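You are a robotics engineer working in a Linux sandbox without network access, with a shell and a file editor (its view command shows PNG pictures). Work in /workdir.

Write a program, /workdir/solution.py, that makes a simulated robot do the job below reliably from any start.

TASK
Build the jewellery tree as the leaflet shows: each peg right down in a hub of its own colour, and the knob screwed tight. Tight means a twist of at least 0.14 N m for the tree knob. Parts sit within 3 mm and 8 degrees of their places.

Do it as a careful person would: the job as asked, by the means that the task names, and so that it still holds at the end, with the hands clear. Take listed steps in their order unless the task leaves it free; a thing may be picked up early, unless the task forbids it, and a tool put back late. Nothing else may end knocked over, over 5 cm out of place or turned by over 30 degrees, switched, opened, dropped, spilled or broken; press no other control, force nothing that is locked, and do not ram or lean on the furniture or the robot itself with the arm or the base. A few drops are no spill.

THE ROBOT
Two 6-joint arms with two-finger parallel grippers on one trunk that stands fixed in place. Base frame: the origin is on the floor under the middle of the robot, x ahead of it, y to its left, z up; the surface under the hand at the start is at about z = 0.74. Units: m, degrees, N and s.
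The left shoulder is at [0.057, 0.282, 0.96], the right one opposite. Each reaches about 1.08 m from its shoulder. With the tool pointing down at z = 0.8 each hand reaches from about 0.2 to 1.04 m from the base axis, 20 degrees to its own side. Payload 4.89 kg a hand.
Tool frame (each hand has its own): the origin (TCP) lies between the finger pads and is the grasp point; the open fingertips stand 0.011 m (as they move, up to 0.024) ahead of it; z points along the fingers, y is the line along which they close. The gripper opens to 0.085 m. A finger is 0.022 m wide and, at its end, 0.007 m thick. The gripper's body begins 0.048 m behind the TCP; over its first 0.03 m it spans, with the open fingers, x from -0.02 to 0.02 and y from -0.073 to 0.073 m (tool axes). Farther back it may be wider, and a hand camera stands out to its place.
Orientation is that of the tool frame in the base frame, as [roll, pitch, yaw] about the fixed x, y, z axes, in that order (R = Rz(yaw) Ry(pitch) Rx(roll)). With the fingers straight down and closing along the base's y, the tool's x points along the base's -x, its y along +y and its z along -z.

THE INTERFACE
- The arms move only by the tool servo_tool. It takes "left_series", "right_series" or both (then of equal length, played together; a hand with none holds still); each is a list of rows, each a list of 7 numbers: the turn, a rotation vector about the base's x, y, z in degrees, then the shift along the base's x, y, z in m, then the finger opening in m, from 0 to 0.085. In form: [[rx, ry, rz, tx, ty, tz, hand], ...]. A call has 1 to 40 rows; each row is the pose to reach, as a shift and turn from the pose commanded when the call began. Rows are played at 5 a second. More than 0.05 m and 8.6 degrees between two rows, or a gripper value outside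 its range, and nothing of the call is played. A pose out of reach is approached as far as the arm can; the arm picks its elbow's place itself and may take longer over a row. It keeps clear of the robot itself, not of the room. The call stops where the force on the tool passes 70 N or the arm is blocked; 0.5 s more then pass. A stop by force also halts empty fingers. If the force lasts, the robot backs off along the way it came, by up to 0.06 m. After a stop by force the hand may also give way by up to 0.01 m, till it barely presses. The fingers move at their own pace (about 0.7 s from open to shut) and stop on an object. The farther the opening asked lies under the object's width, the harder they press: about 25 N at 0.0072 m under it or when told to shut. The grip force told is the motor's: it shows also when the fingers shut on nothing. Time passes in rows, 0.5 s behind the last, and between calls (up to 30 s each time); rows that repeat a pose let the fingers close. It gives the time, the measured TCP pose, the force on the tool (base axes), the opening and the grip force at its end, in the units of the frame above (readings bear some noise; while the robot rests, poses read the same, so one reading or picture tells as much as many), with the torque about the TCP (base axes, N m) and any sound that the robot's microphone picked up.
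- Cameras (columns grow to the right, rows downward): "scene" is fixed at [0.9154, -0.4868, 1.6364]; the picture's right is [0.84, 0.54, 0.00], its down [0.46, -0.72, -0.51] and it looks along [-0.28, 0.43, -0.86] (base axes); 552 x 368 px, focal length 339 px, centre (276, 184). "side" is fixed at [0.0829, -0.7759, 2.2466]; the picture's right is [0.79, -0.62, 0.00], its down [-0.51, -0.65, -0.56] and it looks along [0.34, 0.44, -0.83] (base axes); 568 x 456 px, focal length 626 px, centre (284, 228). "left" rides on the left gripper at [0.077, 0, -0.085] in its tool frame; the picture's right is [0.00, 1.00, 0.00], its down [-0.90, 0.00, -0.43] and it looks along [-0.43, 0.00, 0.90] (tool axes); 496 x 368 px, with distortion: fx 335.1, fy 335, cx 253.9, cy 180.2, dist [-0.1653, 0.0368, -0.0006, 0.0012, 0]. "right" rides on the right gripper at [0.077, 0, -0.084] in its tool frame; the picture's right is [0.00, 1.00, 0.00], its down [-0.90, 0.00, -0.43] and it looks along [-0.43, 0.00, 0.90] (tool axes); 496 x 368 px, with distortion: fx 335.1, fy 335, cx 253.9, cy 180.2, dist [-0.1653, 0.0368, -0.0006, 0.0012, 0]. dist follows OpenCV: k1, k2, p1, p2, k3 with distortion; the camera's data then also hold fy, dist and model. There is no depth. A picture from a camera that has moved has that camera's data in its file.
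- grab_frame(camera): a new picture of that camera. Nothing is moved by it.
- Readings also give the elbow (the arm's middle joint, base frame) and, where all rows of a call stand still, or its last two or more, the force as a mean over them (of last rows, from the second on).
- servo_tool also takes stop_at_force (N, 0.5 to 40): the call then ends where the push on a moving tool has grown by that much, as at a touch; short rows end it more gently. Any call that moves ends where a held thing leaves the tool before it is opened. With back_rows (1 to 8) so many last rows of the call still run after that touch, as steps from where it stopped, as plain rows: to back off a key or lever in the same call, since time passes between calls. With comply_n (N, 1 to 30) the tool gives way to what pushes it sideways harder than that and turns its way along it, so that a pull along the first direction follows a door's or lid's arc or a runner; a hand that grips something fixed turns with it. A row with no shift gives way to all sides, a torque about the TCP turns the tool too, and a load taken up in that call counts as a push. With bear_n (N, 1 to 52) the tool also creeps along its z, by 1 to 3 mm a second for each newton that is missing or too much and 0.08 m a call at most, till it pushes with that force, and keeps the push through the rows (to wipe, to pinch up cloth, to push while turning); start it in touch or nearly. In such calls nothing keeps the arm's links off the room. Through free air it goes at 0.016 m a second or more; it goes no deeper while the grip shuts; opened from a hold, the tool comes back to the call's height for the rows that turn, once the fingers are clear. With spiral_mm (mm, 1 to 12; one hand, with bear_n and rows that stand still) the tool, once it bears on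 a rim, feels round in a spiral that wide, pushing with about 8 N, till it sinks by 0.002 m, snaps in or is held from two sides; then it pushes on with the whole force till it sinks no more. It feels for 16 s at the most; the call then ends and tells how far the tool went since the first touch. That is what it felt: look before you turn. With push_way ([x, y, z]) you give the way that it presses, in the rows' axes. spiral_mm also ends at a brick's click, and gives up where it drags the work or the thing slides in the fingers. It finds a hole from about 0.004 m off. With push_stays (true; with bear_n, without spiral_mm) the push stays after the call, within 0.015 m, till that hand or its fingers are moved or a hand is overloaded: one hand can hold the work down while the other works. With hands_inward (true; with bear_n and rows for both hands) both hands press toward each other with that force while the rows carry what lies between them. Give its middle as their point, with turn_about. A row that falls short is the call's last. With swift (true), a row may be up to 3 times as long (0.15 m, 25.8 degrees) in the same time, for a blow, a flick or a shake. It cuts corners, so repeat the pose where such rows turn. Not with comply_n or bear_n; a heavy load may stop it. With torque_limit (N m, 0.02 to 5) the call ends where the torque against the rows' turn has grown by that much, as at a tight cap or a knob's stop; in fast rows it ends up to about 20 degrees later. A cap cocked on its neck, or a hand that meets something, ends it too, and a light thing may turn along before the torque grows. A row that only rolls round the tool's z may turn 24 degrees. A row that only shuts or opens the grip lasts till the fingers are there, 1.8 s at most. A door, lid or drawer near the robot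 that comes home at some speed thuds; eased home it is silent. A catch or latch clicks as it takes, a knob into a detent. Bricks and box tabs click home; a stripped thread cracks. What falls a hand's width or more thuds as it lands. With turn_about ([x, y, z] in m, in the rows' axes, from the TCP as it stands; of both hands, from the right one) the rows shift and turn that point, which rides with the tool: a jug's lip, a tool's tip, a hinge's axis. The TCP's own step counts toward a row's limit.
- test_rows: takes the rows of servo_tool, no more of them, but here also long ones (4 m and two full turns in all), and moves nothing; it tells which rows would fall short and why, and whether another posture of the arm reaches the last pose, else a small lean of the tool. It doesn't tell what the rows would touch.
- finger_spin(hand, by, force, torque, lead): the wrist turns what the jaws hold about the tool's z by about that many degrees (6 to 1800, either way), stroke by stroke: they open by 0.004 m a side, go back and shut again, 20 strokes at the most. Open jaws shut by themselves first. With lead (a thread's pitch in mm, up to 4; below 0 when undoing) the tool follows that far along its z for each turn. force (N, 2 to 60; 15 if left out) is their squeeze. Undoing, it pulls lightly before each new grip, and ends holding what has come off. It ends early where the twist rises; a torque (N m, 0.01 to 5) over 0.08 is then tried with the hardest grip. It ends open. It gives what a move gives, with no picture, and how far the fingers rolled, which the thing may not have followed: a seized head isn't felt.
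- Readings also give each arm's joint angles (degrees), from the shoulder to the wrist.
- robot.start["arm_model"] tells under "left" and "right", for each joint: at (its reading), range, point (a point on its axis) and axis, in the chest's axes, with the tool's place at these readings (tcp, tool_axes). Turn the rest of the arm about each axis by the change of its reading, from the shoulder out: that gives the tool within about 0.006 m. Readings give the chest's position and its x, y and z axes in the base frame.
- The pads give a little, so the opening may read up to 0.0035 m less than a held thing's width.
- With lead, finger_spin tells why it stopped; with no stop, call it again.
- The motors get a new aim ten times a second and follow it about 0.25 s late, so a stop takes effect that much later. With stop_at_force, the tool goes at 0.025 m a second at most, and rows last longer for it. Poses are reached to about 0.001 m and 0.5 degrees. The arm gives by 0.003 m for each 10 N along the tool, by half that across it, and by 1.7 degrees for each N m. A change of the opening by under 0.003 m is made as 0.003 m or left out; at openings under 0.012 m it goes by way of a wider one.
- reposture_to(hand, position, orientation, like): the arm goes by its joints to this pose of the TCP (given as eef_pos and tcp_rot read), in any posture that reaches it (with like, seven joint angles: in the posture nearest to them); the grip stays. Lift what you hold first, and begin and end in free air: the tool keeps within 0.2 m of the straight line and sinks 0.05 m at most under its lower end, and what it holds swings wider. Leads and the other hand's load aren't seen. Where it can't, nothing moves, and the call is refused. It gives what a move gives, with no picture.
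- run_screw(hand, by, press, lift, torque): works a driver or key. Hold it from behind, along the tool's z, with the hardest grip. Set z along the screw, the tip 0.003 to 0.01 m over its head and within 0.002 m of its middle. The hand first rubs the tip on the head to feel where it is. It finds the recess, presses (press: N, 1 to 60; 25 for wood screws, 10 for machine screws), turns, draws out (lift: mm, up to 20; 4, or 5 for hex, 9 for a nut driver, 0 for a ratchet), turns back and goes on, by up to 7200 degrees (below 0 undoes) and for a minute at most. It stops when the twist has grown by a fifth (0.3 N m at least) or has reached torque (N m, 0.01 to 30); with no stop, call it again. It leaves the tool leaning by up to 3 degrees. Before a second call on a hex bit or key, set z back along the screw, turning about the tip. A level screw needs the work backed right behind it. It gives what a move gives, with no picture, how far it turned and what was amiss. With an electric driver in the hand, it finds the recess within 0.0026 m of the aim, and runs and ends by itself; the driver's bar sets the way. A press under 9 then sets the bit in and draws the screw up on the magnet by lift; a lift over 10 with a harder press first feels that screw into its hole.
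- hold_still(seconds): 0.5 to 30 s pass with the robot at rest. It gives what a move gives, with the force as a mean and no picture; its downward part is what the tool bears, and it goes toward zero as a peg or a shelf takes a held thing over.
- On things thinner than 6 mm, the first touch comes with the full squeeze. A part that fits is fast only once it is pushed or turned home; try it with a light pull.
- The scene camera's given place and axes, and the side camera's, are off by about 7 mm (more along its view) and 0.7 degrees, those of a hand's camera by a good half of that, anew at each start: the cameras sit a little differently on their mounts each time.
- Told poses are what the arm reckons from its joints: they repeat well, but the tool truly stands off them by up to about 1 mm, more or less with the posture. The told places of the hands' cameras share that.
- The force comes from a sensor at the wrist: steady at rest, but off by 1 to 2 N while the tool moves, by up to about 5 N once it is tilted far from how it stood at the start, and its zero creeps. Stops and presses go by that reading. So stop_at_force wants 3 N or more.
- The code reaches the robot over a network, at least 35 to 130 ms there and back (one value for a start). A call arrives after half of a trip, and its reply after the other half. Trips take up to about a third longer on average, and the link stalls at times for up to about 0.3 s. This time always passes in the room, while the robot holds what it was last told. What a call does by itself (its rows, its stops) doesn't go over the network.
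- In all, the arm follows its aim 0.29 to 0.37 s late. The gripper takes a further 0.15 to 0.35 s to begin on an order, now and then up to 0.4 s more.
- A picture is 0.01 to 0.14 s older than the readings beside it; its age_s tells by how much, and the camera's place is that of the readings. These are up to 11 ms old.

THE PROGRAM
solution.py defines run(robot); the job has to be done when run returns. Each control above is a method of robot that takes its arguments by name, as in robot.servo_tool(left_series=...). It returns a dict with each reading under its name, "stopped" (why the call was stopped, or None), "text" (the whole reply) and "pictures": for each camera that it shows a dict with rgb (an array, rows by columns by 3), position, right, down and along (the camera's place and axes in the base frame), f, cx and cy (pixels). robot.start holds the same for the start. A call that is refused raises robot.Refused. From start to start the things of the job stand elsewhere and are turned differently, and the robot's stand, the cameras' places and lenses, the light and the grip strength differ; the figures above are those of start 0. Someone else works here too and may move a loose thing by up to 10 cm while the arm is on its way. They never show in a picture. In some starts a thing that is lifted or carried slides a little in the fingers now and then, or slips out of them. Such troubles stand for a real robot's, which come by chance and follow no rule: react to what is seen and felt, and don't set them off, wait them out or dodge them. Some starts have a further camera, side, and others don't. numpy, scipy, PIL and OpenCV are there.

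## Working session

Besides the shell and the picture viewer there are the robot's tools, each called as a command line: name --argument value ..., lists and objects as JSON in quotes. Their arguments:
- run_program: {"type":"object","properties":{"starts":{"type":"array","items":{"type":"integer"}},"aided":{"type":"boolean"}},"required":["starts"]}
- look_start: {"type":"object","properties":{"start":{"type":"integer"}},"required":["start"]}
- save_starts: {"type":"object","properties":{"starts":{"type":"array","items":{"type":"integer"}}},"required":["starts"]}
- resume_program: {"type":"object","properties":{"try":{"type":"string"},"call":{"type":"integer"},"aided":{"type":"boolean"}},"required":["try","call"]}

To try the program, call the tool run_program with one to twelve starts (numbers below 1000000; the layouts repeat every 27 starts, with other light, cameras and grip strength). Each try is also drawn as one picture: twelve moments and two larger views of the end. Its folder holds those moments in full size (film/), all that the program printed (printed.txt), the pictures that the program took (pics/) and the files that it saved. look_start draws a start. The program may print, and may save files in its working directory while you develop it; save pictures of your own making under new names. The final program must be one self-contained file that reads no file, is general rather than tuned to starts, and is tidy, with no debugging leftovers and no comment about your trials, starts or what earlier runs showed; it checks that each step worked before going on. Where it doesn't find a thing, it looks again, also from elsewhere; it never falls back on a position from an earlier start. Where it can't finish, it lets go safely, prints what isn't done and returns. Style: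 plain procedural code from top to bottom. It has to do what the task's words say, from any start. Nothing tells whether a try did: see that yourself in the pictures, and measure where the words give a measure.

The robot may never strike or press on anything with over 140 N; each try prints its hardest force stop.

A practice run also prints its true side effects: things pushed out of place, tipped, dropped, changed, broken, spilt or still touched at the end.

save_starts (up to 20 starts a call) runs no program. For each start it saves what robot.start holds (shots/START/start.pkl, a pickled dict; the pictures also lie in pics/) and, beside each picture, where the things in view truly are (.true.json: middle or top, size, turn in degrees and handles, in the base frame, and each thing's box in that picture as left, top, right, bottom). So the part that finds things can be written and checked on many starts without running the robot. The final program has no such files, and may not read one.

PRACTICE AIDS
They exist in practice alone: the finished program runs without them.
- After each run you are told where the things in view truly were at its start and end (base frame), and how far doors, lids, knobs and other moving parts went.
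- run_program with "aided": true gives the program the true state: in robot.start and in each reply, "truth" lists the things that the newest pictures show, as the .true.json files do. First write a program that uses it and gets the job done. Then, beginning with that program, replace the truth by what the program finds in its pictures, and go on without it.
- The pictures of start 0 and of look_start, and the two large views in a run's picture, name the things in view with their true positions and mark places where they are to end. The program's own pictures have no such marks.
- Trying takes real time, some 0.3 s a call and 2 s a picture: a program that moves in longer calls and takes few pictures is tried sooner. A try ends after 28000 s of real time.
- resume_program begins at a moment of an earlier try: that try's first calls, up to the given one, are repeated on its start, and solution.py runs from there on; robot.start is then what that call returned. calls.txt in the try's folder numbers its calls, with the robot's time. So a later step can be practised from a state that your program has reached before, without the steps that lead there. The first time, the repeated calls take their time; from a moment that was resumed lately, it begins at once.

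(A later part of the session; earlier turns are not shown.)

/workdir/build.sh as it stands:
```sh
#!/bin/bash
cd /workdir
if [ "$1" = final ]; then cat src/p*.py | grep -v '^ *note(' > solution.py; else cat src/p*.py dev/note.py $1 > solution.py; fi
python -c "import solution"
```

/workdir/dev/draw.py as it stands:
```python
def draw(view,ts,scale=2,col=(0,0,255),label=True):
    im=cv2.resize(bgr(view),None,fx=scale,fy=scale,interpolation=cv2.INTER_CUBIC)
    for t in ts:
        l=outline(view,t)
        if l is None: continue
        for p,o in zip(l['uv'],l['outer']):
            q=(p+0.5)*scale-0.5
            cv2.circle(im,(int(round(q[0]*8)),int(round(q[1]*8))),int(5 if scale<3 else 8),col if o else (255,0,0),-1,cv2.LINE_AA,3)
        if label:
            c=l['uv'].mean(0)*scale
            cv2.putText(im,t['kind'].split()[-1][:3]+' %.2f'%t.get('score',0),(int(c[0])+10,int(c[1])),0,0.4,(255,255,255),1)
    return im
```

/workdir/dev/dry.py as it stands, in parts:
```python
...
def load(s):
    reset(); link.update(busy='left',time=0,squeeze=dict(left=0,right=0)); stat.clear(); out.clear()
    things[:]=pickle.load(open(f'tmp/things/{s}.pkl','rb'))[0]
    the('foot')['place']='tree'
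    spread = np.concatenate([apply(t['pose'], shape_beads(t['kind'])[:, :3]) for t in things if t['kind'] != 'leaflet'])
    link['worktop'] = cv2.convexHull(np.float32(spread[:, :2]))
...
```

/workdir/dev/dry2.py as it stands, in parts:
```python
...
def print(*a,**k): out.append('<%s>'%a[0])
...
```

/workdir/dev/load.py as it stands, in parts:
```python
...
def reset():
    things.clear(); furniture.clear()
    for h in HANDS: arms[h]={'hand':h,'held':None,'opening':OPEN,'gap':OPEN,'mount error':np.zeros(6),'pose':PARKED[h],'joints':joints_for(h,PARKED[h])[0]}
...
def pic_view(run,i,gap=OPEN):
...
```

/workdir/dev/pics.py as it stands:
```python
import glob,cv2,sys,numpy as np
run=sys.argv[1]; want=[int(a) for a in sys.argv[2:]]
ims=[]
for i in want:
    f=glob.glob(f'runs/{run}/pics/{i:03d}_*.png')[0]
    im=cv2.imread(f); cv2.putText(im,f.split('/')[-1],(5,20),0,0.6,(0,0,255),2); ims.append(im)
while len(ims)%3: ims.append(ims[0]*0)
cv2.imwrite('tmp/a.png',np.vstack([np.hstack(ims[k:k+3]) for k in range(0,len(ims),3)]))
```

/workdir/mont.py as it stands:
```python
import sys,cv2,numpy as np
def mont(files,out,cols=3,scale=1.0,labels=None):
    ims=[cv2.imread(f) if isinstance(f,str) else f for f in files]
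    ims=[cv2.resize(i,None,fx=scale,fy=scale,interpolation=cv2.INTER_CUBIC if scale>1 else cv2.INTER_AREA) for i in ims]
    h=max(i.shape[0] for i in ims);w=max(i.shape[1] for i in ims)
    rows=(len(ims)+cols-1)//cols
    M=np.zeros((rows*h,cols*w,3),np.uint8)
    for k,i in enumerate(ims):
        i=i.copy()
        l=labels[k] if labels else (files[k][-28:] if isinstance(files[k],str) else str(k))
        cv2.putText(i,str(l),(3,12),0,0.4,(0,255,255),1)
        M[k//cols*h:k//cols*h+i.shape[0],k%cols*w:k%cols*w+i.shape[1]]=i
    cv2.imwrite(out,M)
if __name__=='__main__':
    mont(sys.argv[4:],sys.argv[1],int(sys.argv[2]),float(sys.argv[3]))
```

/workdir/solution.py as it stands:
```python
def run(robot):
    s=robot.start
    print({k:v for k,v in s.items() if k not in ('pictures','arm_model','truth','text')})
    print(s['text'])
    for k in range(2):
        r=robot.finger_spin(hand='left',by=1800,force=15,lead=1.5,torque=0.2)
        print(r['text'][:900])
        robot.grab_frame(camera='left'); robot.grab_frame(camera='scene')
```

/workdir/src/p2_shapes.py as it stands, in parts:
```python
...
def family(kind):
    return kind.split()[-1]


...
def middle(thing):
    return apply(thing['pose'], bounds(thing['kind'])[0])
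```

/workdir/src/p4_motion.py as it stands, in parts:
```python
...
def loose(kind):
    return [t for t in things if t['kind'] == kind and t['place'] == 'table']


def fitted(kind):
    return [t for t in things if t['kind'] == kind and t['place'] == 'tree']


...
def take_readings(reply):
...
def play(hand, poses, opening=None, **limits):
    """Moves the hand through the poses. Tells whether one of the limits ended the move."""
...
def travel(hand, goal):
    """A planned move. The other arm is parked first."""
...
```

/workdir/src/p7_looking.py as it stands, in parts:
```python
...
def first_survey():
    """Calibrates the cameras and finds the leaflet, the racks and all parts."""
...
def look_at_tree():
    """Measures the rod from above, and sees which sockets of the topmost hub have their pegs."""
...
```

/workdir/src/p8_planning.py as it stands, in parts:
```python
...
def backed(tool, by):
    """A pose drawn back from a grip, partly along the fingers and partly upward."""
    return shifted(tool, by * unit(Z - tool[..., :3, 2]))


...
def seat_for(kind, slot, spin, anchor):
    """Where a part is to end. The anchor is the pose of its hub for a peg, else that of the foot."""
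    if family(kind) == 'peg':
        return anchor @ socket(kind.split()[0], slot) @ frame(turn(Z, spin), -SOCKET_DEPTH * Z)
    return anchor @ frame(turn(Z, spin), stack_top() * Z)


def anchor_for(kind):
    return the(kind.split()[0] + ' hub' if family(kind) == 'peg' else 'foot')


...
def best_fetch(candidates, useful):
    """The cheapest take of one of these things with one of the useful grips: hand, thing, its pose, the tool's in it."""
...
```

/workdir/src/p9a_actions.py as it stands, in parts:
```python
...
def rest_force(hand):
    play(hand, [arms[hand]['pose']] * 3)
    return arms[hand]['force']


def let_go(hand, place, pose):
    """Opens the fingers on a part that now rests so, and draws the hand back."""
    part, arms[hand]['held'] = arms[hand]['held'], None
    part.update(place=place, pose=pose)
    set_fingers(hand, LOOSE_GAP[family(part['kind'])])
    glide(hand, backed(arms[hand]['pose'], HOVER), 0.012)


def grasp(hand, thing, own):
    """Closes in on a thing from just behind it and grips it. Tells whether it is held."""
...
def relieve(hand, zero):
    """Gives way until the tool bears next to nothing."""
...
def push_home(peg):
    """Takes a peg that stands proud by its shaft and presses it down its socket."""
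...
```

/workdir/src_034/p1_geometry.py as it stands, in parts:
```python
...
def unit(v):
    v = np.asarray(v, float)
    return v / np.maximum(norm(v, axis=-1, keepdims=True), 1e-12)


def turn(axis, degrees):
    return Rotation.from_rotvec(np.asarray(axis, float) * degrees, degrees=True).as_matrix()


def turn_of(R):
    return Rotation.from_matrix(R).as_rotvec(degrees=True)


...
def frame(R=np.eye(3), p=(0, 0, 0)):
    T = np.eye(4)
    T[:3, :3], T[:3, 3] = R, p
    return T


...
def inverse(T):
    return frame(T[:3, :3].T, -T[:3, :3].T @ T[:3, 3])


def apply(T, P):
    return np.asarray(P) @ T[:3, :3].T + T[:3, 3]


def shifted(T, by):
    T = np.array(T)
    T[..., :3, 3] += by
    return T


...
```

resume_program --try "034_start141" --call 1411

```text
start 141: the program ran to its end; ended at 2768 s after 6 calls; force stops 0; side effects: none; picture: runs/036_start141/film.png
truly, at the start (base frame, m): marble tree foot middle [0.719, -0.024, 0.874], turned 88.0 degrees; ring dish middle [0.569, 0.038, 0.752], turned 110.0 degrees; brass spacer middle [0.765, -0.167, 0.758], turned -94.0 degrees; teal tree peg middle [0.575, 0.413, 0.759], turned -62.0 degrees; teal tree peg middle [0.596, 0.373, 0.759], turned -62.0 degrees; teal tree peg middle [0.614, 0.338, 0.759], turned -62.0 degrees; teal tree peg middle [0.634, 0.299, 0.759], turned -62.0 degrees; teal tree hub middle [0.66, -0.202, 0.757], turned -135.0 degrees; brass spacer middle [0.761, 0.127, 0.758], turned 33.0 degrees; pink tree peg middle [0.764, 0.395, 0.759], turned -92.0 degrees; pink tree peg middle [0.763, 0.353, 0.759], turned -92.0 degrees; pink tree peg middle [0.761, 0.309, 0.759], turned -92.0 degrees; pink tree peg middle [0.76, 0.267, 0.759], turned -92.0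 degrees; pink tree hub middle [0.851, -0.236, 0.757], turned -101.0 degrees; brass spacer middle [0.533, -0.084, 0.758], turned -5.0 degrees; yellow tree peg middle [0.635, -0.304, 0.759], turned -86.0 degrees
truly, at the end (base frame, m): marble tree foot middle [0.728, -0.039, 0.874], turned 94.0 degrees; ring dish middle [0.728, -0.038, 0.774], turned 24.0 degrees; brass spacer middle [0.728, -0.039, 0.944], turned -31.0 degrees; teal tree peg middle [0.771, -0.078, 0.866], turned -113.0 degrees; teal tree peg middle [0.69, -0.081, 0.867], turned 156.0 degrees; teal tree peg middle [0.685, -0.001, 0.867], turned 16.0 degrees; teal tree peg middle [0.766, 0.004, 0.867], turned -57.0 degrees; teal tree hub middle [0.728, -0.039, 0.839], turned -87.0 degrees; brass spacer middle [0.728, -0.038, 0.804], turned -48.0 degrees; pink tree peg middle [0.777, -0.036, 0.931], turned -96.0 degrees; pink tree peg middle [0.731, -0.089, 0.93], turned -170.0 degrees; pink tree peg middle [0.679, -0.042, 0.931], turned 113.0 degrees; pink tree peg middle [0.725, 0.01, 0.931], turned 23.0 degrees; pink tree hub middle [0.728, -0.039, 0.909], turned -87.0 degrees; brass spacer middle [0.728, -0.039, 0.874], turned -87.0 degrees; yellow tree peg middle [0.755, -0.007, 0.994], turned -31.0 degrees
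 -0.1, 0.03]
left_finger_gap: 0.0269
left_grasp_force: 44.9
left_joint angles: [25.2, 49.5, 0.0, 34.0, 81.2, 90.1, -3.7]
left_elbow: [0.3498, 0.2759, 1.2359]
right_eef_pos: [0.4502, -0.5002, 1.1204]
right_tcp_rot: [179.9, -0.2, 180.0]
right_ft_force: [-0.1, -0.6, 0.7]
right_wrist_torque: [0.06, 0.03, -0.01]
right_finger_gap: 0.0851
right_grasp_force: 0.1
right_joint angles: [-31.3, -15.8, 0.0, 106.7, 90.7, 90.0, -31.3]
right_elbow: [-0.0361, -0.354, 1.3689]
left joints allow a turn about the tool's z of: [170.0, -170.0]
chest position: [-0.0, -0.0001, 0.9601]
chest axes: [[1.0, 0.0, 0.0], [0.0, 1.0, 0.0], [0.0, 0.0, 1.0]]
stopped in row 4 (left hand): the force on the tool changed by as much as was asked; the commanded pose now lies on the row's line, as far along as the tool got
time_s: 2765.6
left_eef_pos: [0.73, -0.0421, 1.0319]
left_tcp_rot: [178.9, -2.0, -179.0]
left_ft_force: [0.3, -0.5, 0.0]
left_mean force: [0.1, -0.41, 0.35]
left_wrist_torque: [0.08, 0.03, -0.01]
left_finger_gap: 0.0
left_grasp_force: 36.3
left_joint angles: [25.1, 49.4, 0.0, 34.7, 81.8, 90.1, 26.1]
left_elbow: [0.3491, 0.2771, 1.2371]
right_eef_pos: [0.4502, -0.5002, 1.1204]
right_tcp_rot: [179.9, -0.2, 180.0]
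right_ft_force: [0.0, -0.4, 0.9]
right_mean force: [-0.03, -0.47, 0.83]
right_wrist_torque: [0.04, 0.03, 0.0]
right_finger_gap: 0.0851
right_grasp_force: 0.1
right_joint angles: [-31.3, -15.8, 0.0, 106.7, 90.7, 90.0, -31.3]
right_elbow: [-0.0361, -0.354, 1.3689]
chest position: [-0.0, -0.0001, 0.9601]
chest axes: [[1.0, 0.0, 0.0], [0.0, 1.0, 0.0], [0.0, 0.0, 1.0]]
fingers rolled: 150.0
strokes: 2
stopped: the grip shut on nothing
time_s: 2767.9
left_eef_pos: [0.7299, -0.0421, 1.0319]
left_tcp_rot: [178.9, -2.0, -179.0]
left_ft_force: [0.1, -0.7, -0.3]
left_mean force: [0.07, -0.62, -0.26]
left_wrist_torque: [0.11, 0.0, 0.0]
left_finger_gap: 0.0
left_grasp_force: 37.0
left_joint angles: [25.1, 49.4, 0.0, 34.7, 81.8, 90.1, 26.1]
left_elbow: [0.3491, 0.2771, 1.2371]
right_eef_pos: [0.4502, -0.5002, 1.1204]
right_tcp_rot: [179.9, -0.2, 180.0]
right_ft_force: [0.0, -0.4, 0.8]
right_mean force: [-0.03, -0.48, 0.84]
right_wrist_torque: [0.04, 0.03, 0.0]
right_finger_gap: 0.0851
right_grasp_force: 0.1
right_joint angles: [-31.3, -15.8, 0.0, 106.7, 90.7, 90.0, -31.3]
right_elbow: [-0.0361, -0.354, 1.3689]
chest position: [-0.0, -0.0001, 0.9601]
chest axes: [[1.0, 0.0, 0.0], [0.0, 1.0, 0.0], [0.0, 0.0, 1.0]]
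fingers rolled: 0.0
strokes: 0
stopped: the jaws are shut, and hold nothing
```

```bash
cd /workdir && head -c 1300 runs/036_start141/printed.txt; echo; sed -n '1630,1653p' runs/034_start141/calls.txt | tr '\n' ';'; grep -E "^(knob|spin|entry knob|held knob|grip knob|look knob)" runs/035_start141/log.txt | cut -c1-230; grep -h -E "^held knob" runs/033_*/log.txt | cut -c1-120;  grep -h -E "^knob touch" runs/033_*/log.txt | cut -c1-120
```

```text
{'stopped': "stopped in row 4 (left hand): the force on the tool changed by as much as was asked; the commanded pose now lies on the row's line, as far along as the tool got", 'time_s': 2743.6, 'left_eef_pos': [0.7303, -0.0422, 1.0343], 'left_tcp_rot': [180.0, -2.3, 151.1], 'left_ft_force': [-0.2, -0.1, 0.1], 'left_wrist_torque': [0.0, -0.1, 0.03], 'left_finger_gap': 0.0269, 'left_grasp_force': 44.9, 'left_joint angles': [25.2, 49.5, 0.0, 34.0, 81.2, 90.1, -3.7], 'left_elbow': [0.3498, 0.2759, 1.2359], 'right_eef_pos': [0.4502, -0.5002, 1.1204], 'right_tcp_rot': [179.9, -0.2, 180.0], 'right_ft_force': [-0.1, -0.6, 0.7], 'right_wrist_torque': [0.06, 0.03, -0.01], 'right_finger_gap': 0.0851, 'right_grasp_force': 0.1, 'right_joint angles': [-31.3, -15.8, 0.0, 106.7, 90.7, 90.0, -31.3], 'right_elbow': [-0.0361, -0.354, 1.3689], "left joints allow a turn about the tool's z of": [170.0, -170.0], 'chest position': [-0.0, -0.0001, 0.9601], 'chest axes': [[1.0, 0.0, 0.0], [0.0, 1.0, 0.0], [0.0, 0.0, 1.0]], 'stopped in row 4 (left hand)': "the force on the tool changed by as much as was asked; the commanded pose now lies on the row's line, as far along as the tool got"}
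time_s: 2743.6
left_eef_pos: [0.7303, -0.0422, 1.0343]
left_tcp_rot: [180.0, -2.3, 151.1]
left_ft_force: [-0.2, -0.1, 0.1
1630 3277.5 s servo_tool;1631 3277.5 s grab_frame;1632 3289.0 s servo_tool;1633 3290.1 s servo_tool;1634 3290.1 s grab_frame;1635 3291.5 s servo_tool;1636 3293.6 s servo_tool;1637 3295.3 s servo_tool;1638 3297.4 s servo_tool;1639 3301.2 s servo_tool;1640 3301.3 s grab_frame;1641 3302.8 s servo_tool;1642 3302.9 s grab_frame;1643 3308.7 s servo_tool;1644 3308.8 s grab_frame;1645 3310.6 s servo_tool;1646 3310.6 s grab_frame;1647 3312.4 s servo_tool;1648 3313.8 s servo_tool;1649 3314.9 s servo_tool;1650 3316.0 s servo_tool;1651 3317.6 s servo_tool;1652 3341.1 s finger_spin;1653 3343.3 s finger_spin;look knob [0.5253 0.6091 -0.0682] [0.0007 -0.0126 -0.0021] 0.8571 #127
grip knob left False 0.0269 [-0.14 -0.26 0.58] 44.4 [0 0 26.96] [0 0 -1] #128
held knob 3 [0.96 1.41 -1.93] [0.13 -2.05 0.07] 0.8854 #129
entry knob left 0 330 0.253 5.449 
knob touch True [0.02 1.05 11.71] [2.3 1.5 0.5] [24.3 44.7 42.9 85.4 90.5 -6.8] 
spin [717.4 -21 1029] [0.36 -0.57 -0.06] 0.0408 {'stopped': None, 'time_s': 1411.8, 'fingers rolled': 1040.0, 'strokes': 7} 
spin [718.3 -21.9 1027] [-0.26 0.24 0.17] 0.0408 {'stopped': None, 'time_s': 1477.4, 'fingers rolled': 900.0, 'strokes': 6} 
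spin [717.6 -21.5 1026] [-0.02 -0.43 -0.16] 0.0403 {'stopped': 'the twist at the wrist rose to the torque asked for', 'time_s': 1526.8, 'fingers rolled': 483.0, 'strokes': 5} 
knob 0.5495 0.7118 #132
held knob 3 [-0.06 0.57 -4.23] [-0.08 -1.78 -0.03] 0.8683 #116
held knob 3 [1.11 1.4 -2.77] [0.08 -1.64 0.03] 0.8287 #122
held knob 3 [0.2264 0.7211 -0.9018] [-0.05 1.61 0.01] 0.8109 #110
held knob 3 [0.5144 -0.1719 -0.6745] [-0.01 1.91 0.01] 0.8657 #126
held knob 3 [-0.04 1.43 -1.16] [0.1 -1.88 0.04] 0.8664 #124
held knob 3 [0.23 1.53 -1.34] [0.1 -1.4 0.05] 0.9215 #121
held knob 3 [0.23 0.49 -1.36] [0.1 -2.11 0.05] 0.9188 #127
held knob 3 [0.4217 0.0072 -1.019] [0.03 1.38 -0.01] 0.8864 #118
knob touch True [1 0.96 10.53] [-0.1 -0.4 1] [21.9 39.5 52.6 90.7 90.5 -20.3] 
knob touch True [0.63 0.23 13.62] [0.4 0.2 1.3] [20.6 28.3 70.5 99.1 91.6 -84.9] 
knob touch True [-0.48 -0.56 12.61] [0.2 0.8 0.4] [32.5 33.4 61.9 94 91.4 127.8] 
knob touch True [0.05 0.11 12.35] [0.2 1.2 -0.1] [24.3 38.5 54.5 95.3 89.4 -23.6] 
knob touch True [0.47 1.28 9.98] [-0.9 1 -0.3] [35.2 44.5 43.5 86.1 90 -4.1] 
knob touch True [0.27 0.4 11.03] [1.8 2.2 0] [21.8 37.2 56.1 91.9 90.4 -16.1] 
knob touch True [-0.16 0.83 10.11] [-0.7 3.8 -1.2] [29.3 45.3 42.2 86 90.6 -15.6] 
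knob touch True [0.36 0.24 9.46] [0.5 0.5 1.4] [19.3 27.5 72 99.8 88.8 -71.3] 
```

```bash
cd /workdir && python dev/pics.py 034_start141 1706 1709 1715 1717 1719 1721
```

```text
(no output)
```

View /workdir/tmp/a.png

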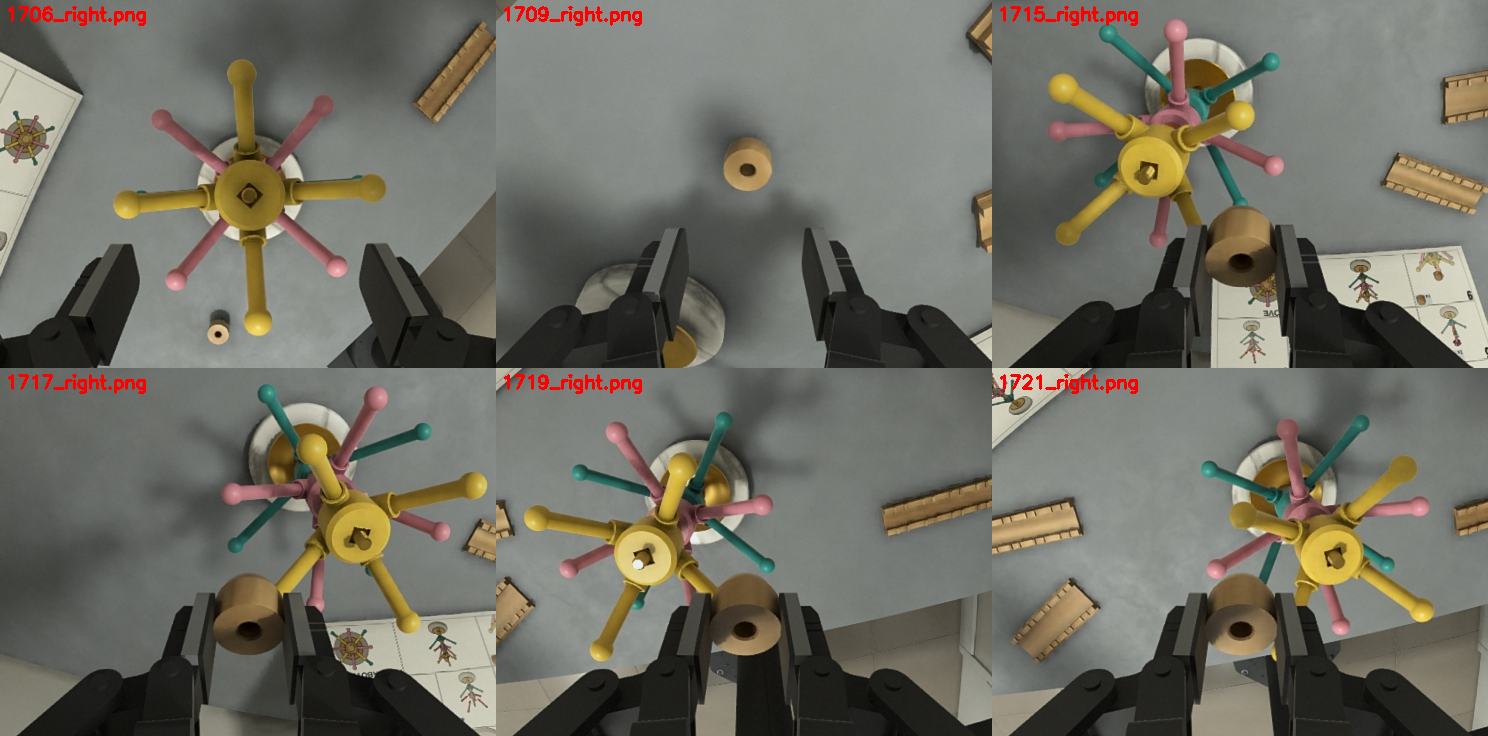

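```bash
cd /workdir && grep -E "pressed|anchored|^socket|^entry .* peg" runs/035_start141/log.txt | cut -c1-260 | tail -42
```

```text
entry teal peg left 3 -35 0.2992 1.918 
0.9:0.5/0 1.8:1.2/0 3.3:2.5/0 4.8:3.3/1 7.4:4.9/1 11.6:5.6/0 14.0:5.4/0 16.0:5.4/1 17.7:5.3/0 18.3:9.0/0 18.4:12.7/1 pressed 5.422 18.37 12.73 
entry teal peg left 0 -35 0.3005 2.128 
1.2:-0.1/0 2.1:2.0/0 2.3:6.8/1 4.8:4.2/0 7.7:7.7/1 11.1:8.1/1 13.7:8.3/0 15.9:8.1/1 18.6:8.1/1 18.8:13.6/1 pressed 8.272 18.76 13.62 
entry teal peg left 1 15 0.3081 2.922 
0.7:-0.1/1 2.1:0.4/1 3.1:2.6/2 3.8:3.7/2 5.0:4.6/1 7.9:7.8/1 11.4:9.4/1 13.7:9.3/2 15.8:9.5/2 17.7:9.4/1 19.3:10.6/1 19.5:14.4/2 pressed 9.275 19.54 14.37 
entry teal peg left 2 45 1.049 2.242 
1.3:-0.1/0 2.6:0.3/0 2.9:3.2/0 4.2:4.5/1 4.9:5.8/1 7.5:9.4/1 10.4:12.8/2 13.0:12.7/1 15.9:12.6/2 17.8:13.1/2 19.5:13.8/3 20.1:17.7/3 20.9:20.5/2 pressed 12.73 20.93 20.46 
socket teal 0 -0.1867 (0.9633 0 114) (52.82 0.9467) [-0.4034 -0.1307 -0] 
socket teal 1 -0.2009 (0.9573 0.0798 114) (52.21 0.9408) [0.3842 0.0814 0] 
socket teal 2 -0.7111 (0.9296 0 114) (48.98 0.9136) [0.4984 0.0902 0] 
socket teal 3 -0.4146 (0.9763 0 114) (54.3 0.9595) [0.1675 0.0258 -0] 
socket teal 0 -0.5786 (0.9623 0 114) (52.7 0.9457) [-0.4406 0.0135 -0] 
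socket teal 1 -0.4589 (0.9789 0.06789 114) (54.77 0.962) [0.3738 -0.1872 0] 
socket teal 2 -0.7589 (0.9704 0.2213 114) (54.38 0.9537) [0.3151 -0.0154 -0] 
socket teal 3 -0.736 (0.9812 0.09087 114) (55.16 0.9643) [0.0256 0.0474 -0] 
entry pink peg left 2 17 0.2624 3.629 
0.9:1.1/0 1.8:3.4/0 2.7:4.1/1 4.0:5.4/1 5.1:6.4/1 7.8:9.0/1 12.5:8.8/1 13.9:8.7/1 15.9:9.0/2 17.7:9.4/1 17.9:12.2/1 18.1:15.2/1 pressed 8.754 18.06 15.23 
entry pink peg left 1 10 0.1535 2.295 
1.4:0.6/0 2.2:3.5/1 3.0:4.6/1 3.9:5.6/1 5.2:6.8/2 8.3:9.9/2 12.0:10.3/1 14.8:10.2/1 16.6:10.2/1 18.4:10.5/1 18.8:14.9/1 19.4:17.3/2 pressed 10.31 19.38 17.26 
entry pink peg left 0 17 0.1925 3.015 
0.5:1.6/0 1.1:3.6/0 2.4:5.0/0 3.5:6.0/1 4.1:7.0/1 5.2:8.2/1 8.3:10.1/1 12.7:9.9/1 15.0:10.1/1 16.8:9.6/0 17.3:13.3/2 17.7:16.8/2 pressed 9.89 17.7 16.8 
entry pink peg left 3 5 0.5091 3.105 
0.7:1.3/1 1.0:4.9/1 1.2:6.4/2 1.6:9.9/1 2.5:0.9/0 4.8:0.5/1 0.0:-0.1/0 0.7:-0.1/1 anchored (0.9239 0.4619 -0.05512 -0.08729) 
entry pink peg left 3 17.07 0.8381 2.416 
0.4:0.7/0 1.0:3.7/0 2.2:5.1/0 3.3:6.4/1 3.7:7.3/1 4.4:8.4/1 7.3:12.3/1 10.9:12.9/0 14.5:12.7/1 16.3:12.8/0 17.8:12.4/1 18.5:15.3/2 19.6:17.3/2 20.8:18.5/3 pressed 12.68 20.82 18.48 
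socket pink 0 0.2695 (0.9736 0 106) (50.2 0.9556) [-0.4186 -0.168 -0] 
socket pink 1 0.1008 (0.9975 0 106) (52.73 0.979) [0.0222 -0.0567 0] 
socket pink 2 0.1377 (0.9754 0 106) (50.39 0.9573) [0.2517 -0.2336 -0] 
socket pink 3 0.2021 (0.9448 0 106) (47.15 0.9273) [-0.253 -0.1329 0] 
entry yellow peg right 3 -5 0.2074 1.581 
0.9:0.3/1 2.0:2.3/1 3.0:3.5/1 4.5:5.1/1 7.6:7.0/1 11.2:7.3/1 14.7:7.6/0 16.2:7.4/1 17.9:9.2/1 18.8:11.8/2 19.7:13.7/3 pressed 7.586 19.72 13.72 
entry yellow peg right 2 -17 0.2946 2.235 
0.6:-0.2/0 1.1:2.4/0 3.2:3.9/0 3.7:4.7/0 4.5:5.6/0 7.2:8.6/1 11.2:9.3/0 14.3:9.3/1 16.2:9.6/1 18.3:9.5/1 19.0:12.2/2 19.6:14.3/3 pressed 9.321 19.65 14.34 
entry yellow peg right 0 7 0.2933 1.549 
1.0:0.2/0 1.4:3.4/1 2.6:4.8/1 3.3:5.8/1 4.4:7.3/1 5.2:8.2/1 7.4:10.8/1 10.9:13.0/3 13.8:13.3/3 16.2:13.8/3 17.3:13.0/3 20.1:13.0/3 20.8:13.8/4 21.6:17.7/6 21.8:20.1/7 pressed 13.31 21.83 20.1 
entry yellow peg right 1 -5 0.5549 2.72 
0.8:-0.6/1 1.6:1.9/0 2.1:3.2/0 3.5:4.0/1 4.2:5.0/1 5.1:6.0/2 8.3:9.4/1 12.4:9.7/1 13.9:10.0/1 16.1:10.1/1 18.5:10.0/1 19.3:12.1/2 20.0:14.7/3 pressed 9.72 19.98 14.75 
socket yellow 0 0.2443 (0.9586 0.04614 102) (49.09 0.967) [0.0648 -0.1883 -0] 
socket yellow 1 -0.1338 (0.9581 0.07692 102) (48 0.9529) [-0.1763 -0.0138 0] 
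socket yellow 2 0.1282 (0.9446 0 102) (45.15 0.9264) [0.0263 0.0584 0] 
socket yellow 3 -0.07357 (0.9787 0.01318 102) (49.89 0.9732) [0.2583 0.0728 0] 
```

```bash
cd /workdir && cat > /tmp/t7.py <<'E'
exec(open('dev/load.py').read())
reset(); run='034_start141'
ids=sorted(int(f.split('/')[-1].split('_')[0]) for f in glob.glob(f'runs/{run}/pics/*.png'))[4:14]; print(ids)
V=[pic_view(run,i) for i in ids]
def overviews(s): return V
first_survey()
foot=the('foot'); foot['pose']=frame(turn(Z,88),(0.719,-0.024,TABLE))
for kind in STEPS[:-1]:
    t=loose(kind)[0]; slot=len(fitted(kind)) if family(kind)=='peg' else 0
    t['pose']=seat_for(kind,slot,0,anchor_for(kind)['pose']); t.update(place='tree',slot=slot)
pickle.dump(([{k:v for k,v in t.items() if k!='view'} for t in things],{h:arms[h]['mount error'] for h in HANDS},link['worktop']),open('tmp/s141.pkl','wb'))
print([(t['kind'],middle(t)) for t in things if t['place']=='table'])
E
python /tmp/t7.py; cat > dev/e36.py <<'E'


def resume(robot, name):
    link.update(robot=robot, busy='right')
    T, M, link['worktop'] = _pk.load(open(f'/workdir/tmp/{name}.pkl', 'rb'))
    things[:] = T
    for hand in HANDS:
        arms[hand] = {'hand': hand, 'held': None, 'opening': robot.start[hand + '_finger_gap'], 'mount error': M[hand]}
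    take_readings(robot.start)
_shove = shove
def shove(hand, by, way, origin, zero):
    r = _shove(hand, by, way, origin, zero)
    print('  d %.1f push %.1f F' % (r[0] * 1000, r[1]), arms[hand]['force'] - zero, 'gap %.1f' % (arms[hand]['gap'] * 1000), turn_of(arms[hand]['pose'][:3, :3] @ origin[:3, :3].T))
    if r[0] > 0.002 and len(link.setdefault('n', [])) % 3 == 0:
        link['robot'].grab_frame(camera=hand); link['robot'].grab_frame(camera='side')
    link.setdefault('n', []).append(0)
    return r
def run(robot):
    resume(robot, 's141')
    look_at_tree()
    pegs = fitted('yellow peg')
    print([(p['slot'], round(p['proud'] * 1000, 1), middle(p)) for p in pegs], the('foot')['pose'][:2, 3])
    push_home(max(pegs, key=lambda p: p['proud']))
    look_at_tree()
    print([(p['slot'], round(p['proud'] * 1000, 1)) for p in fitted('yellow peg')], the('foot')['pose'][:2, 3])
E
./build.sh dev/e36.py
```

```text
[6, 8, 11, 13, 16, 20, 22, 24, 27, 30]
[('leaflet', array([1.045, 0.281, 0.844])), ('knob', array([0.69 , 0.209, 0.753])), ('teal rack', array([0.604, 0.357, 0.749])), ('pink rack', array([0.762, 0.332, 0.749])), ('yellow rack', array([ 0.64 , -0.366,  0.749]))]
```

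resume_program --try "034_start141" --call 649

```text
start 141: the program ran to its end; ended at 1271 s after 38 calls; force stops 0; side effects: none; picture: runs/037_start141/film.png
truly, at the start (base frame, m): marble tree foot middle [0.719, -0.024, 0.874], turned 88.0 degrees; ring dish middle [0.569, 0.038, 0.752], turned 110.0 degrees; brass spacer middle [0.765, -0.167, 0.758], turned -94.0 degrees; teal tree peg middle [0.575, 0.413, 0.759], turned -62.0 degrees; teal tree peg middle [0.596, 0.373, 0.759], turned -62.0 degrees; teal tree peg middle [0.614, 0.338, 0.759], turned -62.0 degrees; teal tree peg middle [0.634, 0.299, 0.759], turned -62.0 degrees; teal tree hub middle [0.66, -0.202, 0.757], turned -135.0 degrees; brass spacer middle [0.761, 0.127, 0.758], turned 33.0 degrees; pink tree peg middle [0.764, 0.395, 0.759], turned -92.0 degrees; pink tree peg middle [0.763, 0.353, 0.759], turned -92.0 degrees; pink tree peg middle [0.761, 0.309, 0.759], turned -92.0 degrees; pink tree peg middle [0.76, 0.267, 0.759], turned -92.0 degrees; pink tree hub middle [0.851, -0.236, 0.757], turned -101.0 degrees; brass spacer middle [0.533, -0.084, 0.758], turned -5.0 degrees; yellow tree peg middle [0.635, -0.304, 0.759], turned -86.0 degrees
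truly, at the end (base frame, m): marble tree foot middle [0.719, -0.025, 0.874], turned 89.0 degrees; ring dish middle [0.719, -0.024, 0.774], turned 19.0 degrees; brass spacer middle [0.72, -0.025, 0.944], turned -37.0 degrees; teal tree peg middle [0.758, -0.067, 0.867], turned -118.0 degrees; teal tree peg middle [0.677, -0.063, 0.867], turned 151.0 degrees; teal tree peg middle [0.681, 0.018, 0.867], turned 11.0 degrees; teal tree peg middle [0.762, 0.014, 0.867], turned -63.0 degrees; teal tree hub middle [0.719, -0.024, 0.839], turned -92.0 degrees; brass spacer middle [0.719, -0.024, 0.804], turned -53.0 degrees; pink tree peg middle [0.769, -0.025, 0.93], turned -100.0 degrees; pink tree peg middle [0.718, -0.074, 0.93], turned -174.0 degrees; pink tree peg middle [0.67, -0.024, 0.931], turned 109.0 degrees; pink tree peg middle [0.72, 0.025, 0.931], turned 19.0 degrees; pink tree hub middle [0.719, -0.025, 0.909], turned -91.0 degrees; brass spacer middle [0.719, -0.025, 0.874], turned -92.0 degrees; yellow tree peg middle [0.749, 0.005, 0.994], turned -37.0 degrees
[(0, np.float64(7.0), array([0.69, 0.01, 1.  ])), (1, np.float64(0.1), array([ 0.69, -0.05,  0.99])), (2, np.float64(0.1), array([ 0.75, -0.05,  0.99])), (3, np.float64(0.2), array([0.75, 0.  , 0.99]))] [ 0.72 -0.02]
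  d 0.3 push 4.7 F [-2.68  3.71  1.92] gap 9.9 [0.21 0.07 0.  ]
  d 0.9 push 8.3 F [-4.11  4.44  5.7 ] gap 9.9 [0.21 0.07 0.  ]
  d 2.3 push 10.8 F [-4.95  5.2   8.19] gap 9.9 [0.21 0.07 0.  ]
  d 3.6 push 11.6 F [-5.34  5.66  8.85] gap 9.9 [0.21 0.07 0.  ]
  d 4.4 push 15.0 F [-6.32  6.84 12.3 ] gap 9.9 [0.35 0.07 0.01]
  d 4.8 push 16.8 F [-7.39  7.08 14.  ] gap 9.9 [0.43 0.14 0.01]
  d 6.9 push 17.9 F [-7.62  6.97 15.58] gap 9.9 [0.35 0.07 0.01]
  d 8.7 push 18.0 F [-7.17  7.54 15.61] gap 9.9 [0.35 0.07 0.01]
[(0, np.float64(7.1)), (1, np.float64(0.2)), (2, np.float64(0.5)), (3, np.float64(0.5))] [ 0.72 -0.02]
```

```bash
cd /workdir; ls runs/037_start141/pics | grep png | tr '\n' ' '; python - <<'E'
import glob,cv2,numpy as np
fs=sorted(glob.glob('runs/037_start141/pics/*_right.png'))
print(fs)
ims=[cv2.imread(f) for f in fs if not f.split('/')[-1].startswith('000')][2:4]
S=[cv2.imread(f) for f in sorted(glob.glob('runs/037_start141/pics/*_side.png')) if not f.split('/')[-1].startswith('000')]
row=[cv2.resize(i,None,fx=1.4,fy=1.4) for i in ims]
cv2.imwrite('tmp/a.png',np.hstack(row))
E
```

```text
709_right.png 712_right.png 723_left.png 724_side.png 728_left.png 729_side.png 742_left.png 745_left.png ['runs/037_start141/pics/709_right.png', 'runs/037_start141/pics/712_right.png']Traceback (most recent call last):
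  File "<stdin>", line 7, in <module>
    return _nx.concatenate(arrs, 1, dtype=dtype, casting=casting)
           ~~~~~~~~~~~~~~~^^^^^^^^^^^^^^^^^^^^^^^^^^^^^^^^^^^^^^^
ValueError: need at least one array to concatenate
```

View /workdir/tmp/a.png

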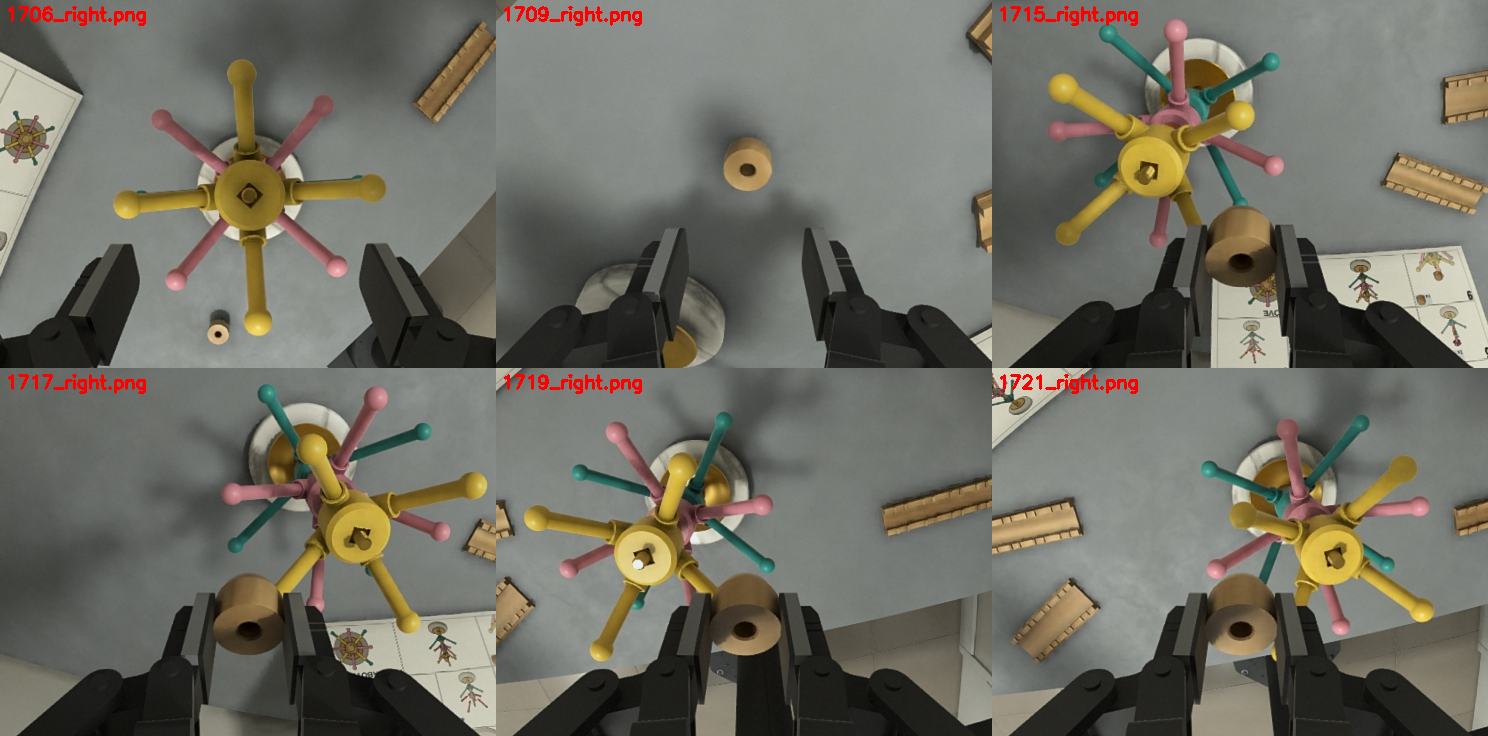

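```bash
cd /workdir && python - <<'E'
import cv2,numpy as np
p='runs/037_start141/pics/'
a=[cv2.resize(cv2.imread(p+f),None,fx=1.4,fy=1.4) for f in ('723_left.png','728_left.png')]
cv2.imwrite('tmp/a.png',np.hstack(a))
E
grep -E "^grip" runs/037_start141/log.txt
```

```text
grip yellow peg left False 0.0099 [0.01 -0.39 0.55] 44.6 [-17.15 -0.01 43.98] [0.7431 0.0005 -0.6691] #004
```

View /workdir/tmp/a.png

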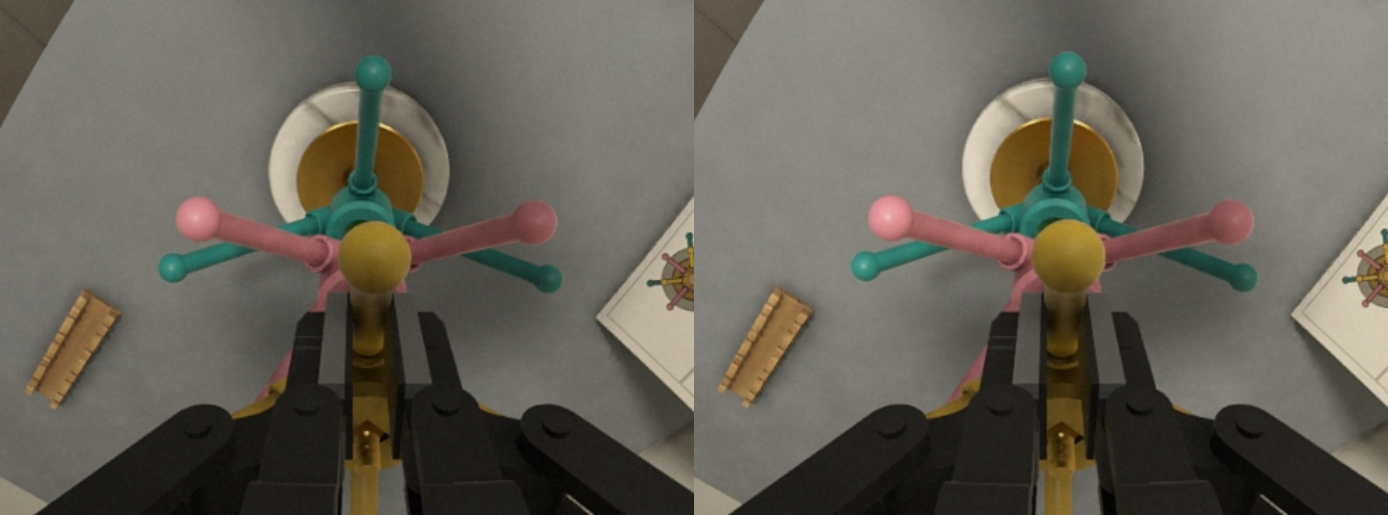

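```bash
cd /workdir && cat > dev/e37.py <<'E'


def resume(robot, name):
    link.update(robot=robot, busy='right')
    T, M, link['worktop'] = _pk.load(open(f'/workdir/tmp/{name}.pkl', 'rb'))
    things[:] = T
    for hand in HANDS:
        arms[hand] = {'hand': hand, 'held': None, 'opening': robot.start[hand + '_finger_gap'], 'mount error': M[hand]}
    take_readings(robot.start)
_tr2 = take_readings
def take_readings(reply):
    _tr2(reply)
    for h in HANDS: arms[h]['torque'] = np.array(reply[h + '_wrist_torque'])
def push_home(peg):
    take = best_fetch([peg], [(grip[4], hand, grip) for grip in GRIPS['peg'] if grip[4] is not None for hand in HANDS])
    hand, _, pose, own = take
    arm = arms[hand]
    arm['opening'] = LOOSE_GAP['peg']
    travel(hand, backed(pose @ own, HOVER))
    if not grasp(hand, peg, own):
        return
    zero, origin, depth, push = rest_force(hand), arm['pose'], 0, 0
    t0 = arm['torque']; out = pose[:3, 2]; side = unit(np.cross(Z, out)); up = np.cross(out, side)
    centre = apply(pose, (0, 0, 0.005))
    def show(tag):
        F = arm['force'] - zero; M = arm['torque'] - t0 + np.cross(arm['pose'][:3, 3] - centre, F)
        d = (arm['pose'] - origin)[:3, 3]
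        print(tag, 'd %.1f up %.1f | push %.1f up %.1f side %.1f | M bend %.2f yaw %.2f twist %.2f' % (-d @ out * 1000, d @ up * 1000, F @ out, F @ up, F @ side, M @ side, M @ up, M @ out))
        return F @ out
    at = 0
    for k in range(16):
        want = 0 if k < 2 else 7 * (-1) ** k
        spun = [pose @ frame(turn(Z, (want - at) * f)) @ inverse(pose) @ arm['pose'] for f in (0.33, 0.67, 1, 1, 1)]
        by = np.clip((16 - push) / 2500, 0, 0.002)
        play(hand, [shifted(T, -by * out) for T in spun]); at = want
        push = show(str(want))
    play(hand, [pose @ frame(turn(Z, -at * f)) @ inverse(pose) @ arm['pose'] for f in (0.5, 1, 1, 1)])
    show('back')
    relieve(hand, zero)
    show('relieved')
    let_go(hand, 'tree', pose)
def run(robot):
    resume(robot, 's141')
    look_at_tree()
    pegs = fitted('yellow peg')
    print([(p['slot'], round(p['proud'] * 1000, 1), middle(p)) for p in pegs], the('foot')['pose'][:2, 3])
    push_home(max(pegs, key=lambda p: p['proud']))
    look_at_tree()
    print([(p['slot'], round(p['proud'] * 1000, 1)) for p in fitted('yellow peg')], the('foot')['pose'][:2, 3])
E
./build.sh dev/e37.py
```

```text
(no output)
```

resume_program --try "034_start141" --call 649

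```text
start 141: the program ran to its end; ended at 1287 s after 42 calls; force stops 0; side effects: none; picture: runs/038_start141/film.png
truly, at the start (base frame, m): marble tree foot middle [0.719, -0.024, 0.874], turned 88.0 degrees; ring dish middle [0.569, 0.038, 0.752], turned 110.0 degrees; brass spacer middle [0.765, -0.167, 0.758], turned -94.0 degrees; teal tree peg middle [0.575, 0.413, 0.759], turned -62.0 degrees; teal tree peg middle [0.596, 0.373, 0.759], turned -62.0 degrees; teal tree peg middle [0.614, 0.338, 0.759], turned -62.0 degrees; teal tree peg middle [0.634, 0.299, 0.759], turned -62.0 degrees; teal tree hub middle [0.66, -0.202, 0.757], turned -135.0 degrees; brass spacer middle [0.761, 0.127, 0.758], turned 33.0 degrees; pink tree peg middle [0.764, 0.395, 0.759], turned -92.0 degrees; pink tree peg middle [0.763, 0.353, 0.759], turned -92.0 degrees; pink tree peg middle [0.761, 0.309, 0.759], turned -92.0 degrees; pink tree peg middle [0.76, 0.267, 0.759], turned -92.0 degrees; pink tree hub middle [0.851, -0.236, 0.757], turned -101.0 degrees; brass spacer middle [0.533, -0.084, 0.758], turned -5.0 degrees; yellow tree peg middle [0.635, -0.304, 0.759], turned -86.0 degrees
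truly, at the end (base frame, m): marble tree foot middle [0.72, -0.026, 0.874], turned 90.0 degrees; ring dish middle [0.72, -0.025, 0.774], turned 20.0 degrees; brass spacer middle [0.721, -0.026, 0.944], turned -36.0 degrees; teal tree peg middle [0.76, -0.068, 0.867], turned -117.0 degrees; teal tree peg middle [0.679, -0.065, 0.867], turned 152.0 degrees; teal tree peg middle [0.681, 0.016, 0.867], turned 11.0 degrees; teal tree peg middle [0.762, 0.013, 0.867], turned -62.0 degrees; teal tree hub middle [0.72, -0.026, 0.839], turned -92.0 degrees; brass spacer middle [0.72, -0.025, 0.804], turned -52.0 degrees; pink tree peg middle [0.77, -0.026, 0.931], turned -100.0 degrees; pink tree peg middle [0.72, -0.076, 0.931], turned -174.0 degrees; pink tree peg middle [0.671, -0.026, 0.931], turned 110.0 degrees; pink tree peg middle [0.72, 0.023, 0.931], turned 20.0 degrees; pink tree hub middle [0.72, -0.026, 0.909], turned -90.0 degrees; brass spacer middle [0.72, -0.026, 0.874], turned -92.0 degrees; yellow tree peg middle [0.751, 0.003, 0.994], turned -36.0 degrees
[(0, np.float64(7.0), array([0.69, 0.01, 1.  ])), (1, np.float64(0.0), array([ 0.69, -0.05,  0.99])), (2, np.float64(0.1), array([ 0.75, -0.05,  0.99])), (3, np.float64(0.2), array([0.75, 0.  , 0.99]))] [ 0.72 -0.02]
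0 d 0.4 up 0.6 | push 4.7 up -1.3 side -0.3 | M bend 0.10 yaw -0.03 twist 0.03
0 d 1.0 up 1.1 | push 8.4 up 0.0 side 0.1 | M bend 0.08 yaw -0.05 twist 0.04
7 d 2.7 up 1.0 | push 9.6 up 0.8 side 0.9 | M bend 0.02 yaw 0.02 twist -0.05
-7 d 5.0 up 1.8 | push 9.4 up 0.3 side -0.3 | M bend 0.05 yaw -0.09 twist 0.02
7 d 5.5 up 1.8 | push 11.1 up 1.8 side 1.6 | M bend -0.06 yaw 0.05 twist -0.13
-7 d 7.3 up 2.7 | push 12.9 up 2.3 side -0.5 | M bend 0.02 yaw -0.04 twist 0.07
7 d 8.4 up 2.3 | push 13.7 up 3.1 side 2.1 | M bend 0.03 yaw 0.05 twist -0.16
-7 d 9.7 up 2.6 | push 13.0 up 2.2 side -0.2 | M bend 0.09 yaw -0.07 twist 0.11
7 d 10.4 up 1.8 | push 12.8 up 2.8 side 1.9 | M bend -0.02 yaw 0.04 twist -0.13
-7 d 12.0 up 2.6 | push 13.3 up 2.4 side -0.4 | M bend 0.09 yaw -0.10 twist 0.14
7 d 12.5 up 3.0 | push 13.8 up 3.4 side 2.1 | M bend 0.10 yaw -0.02 twist -0.13
-7 d 13.1 up 3.0 | push 15.7 up 4.2 side -0.1 | M bend 0.16 yaw -0.02 twist 0.01
7 d 13.4 up 2.9 | push 15.4 up 4.5 side 2.6 | M bend 0.06 yaw 0.09 twist -0.15
-7 d 13.5 up 3.1 | push 15.9 up 4.3 side -0.1 | M bend 0.16 yaw -0.09 twist 0.11
7 d 13.6 up 2.9 | push 15.6 up 4.4 side 2.2 | M bend 0.12 yaw 0.02 twist -0.12
-7 d 13.4 up 2.9 | push 16.1 up 4.3 side -0.7 | M bend 0.24 yaw -0.10 twist 0.11
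back d 13.7 up 3.1 | push 15.0 up 3.8 side 1.2 | M bend 0.05 yaw 0.02 twist -0.11
relieved d 11.8 up 0.7 | push -0.2 up 0.2 side 0.1 | M bend 0.06 yaw -0.03 twist -0.01
[(0, np.float64(0.2)), (1, np.float64(0.2)), (2, np.float64(0.3)), (3, np.float64(0.3))] [ 0.72 -0.03]
```

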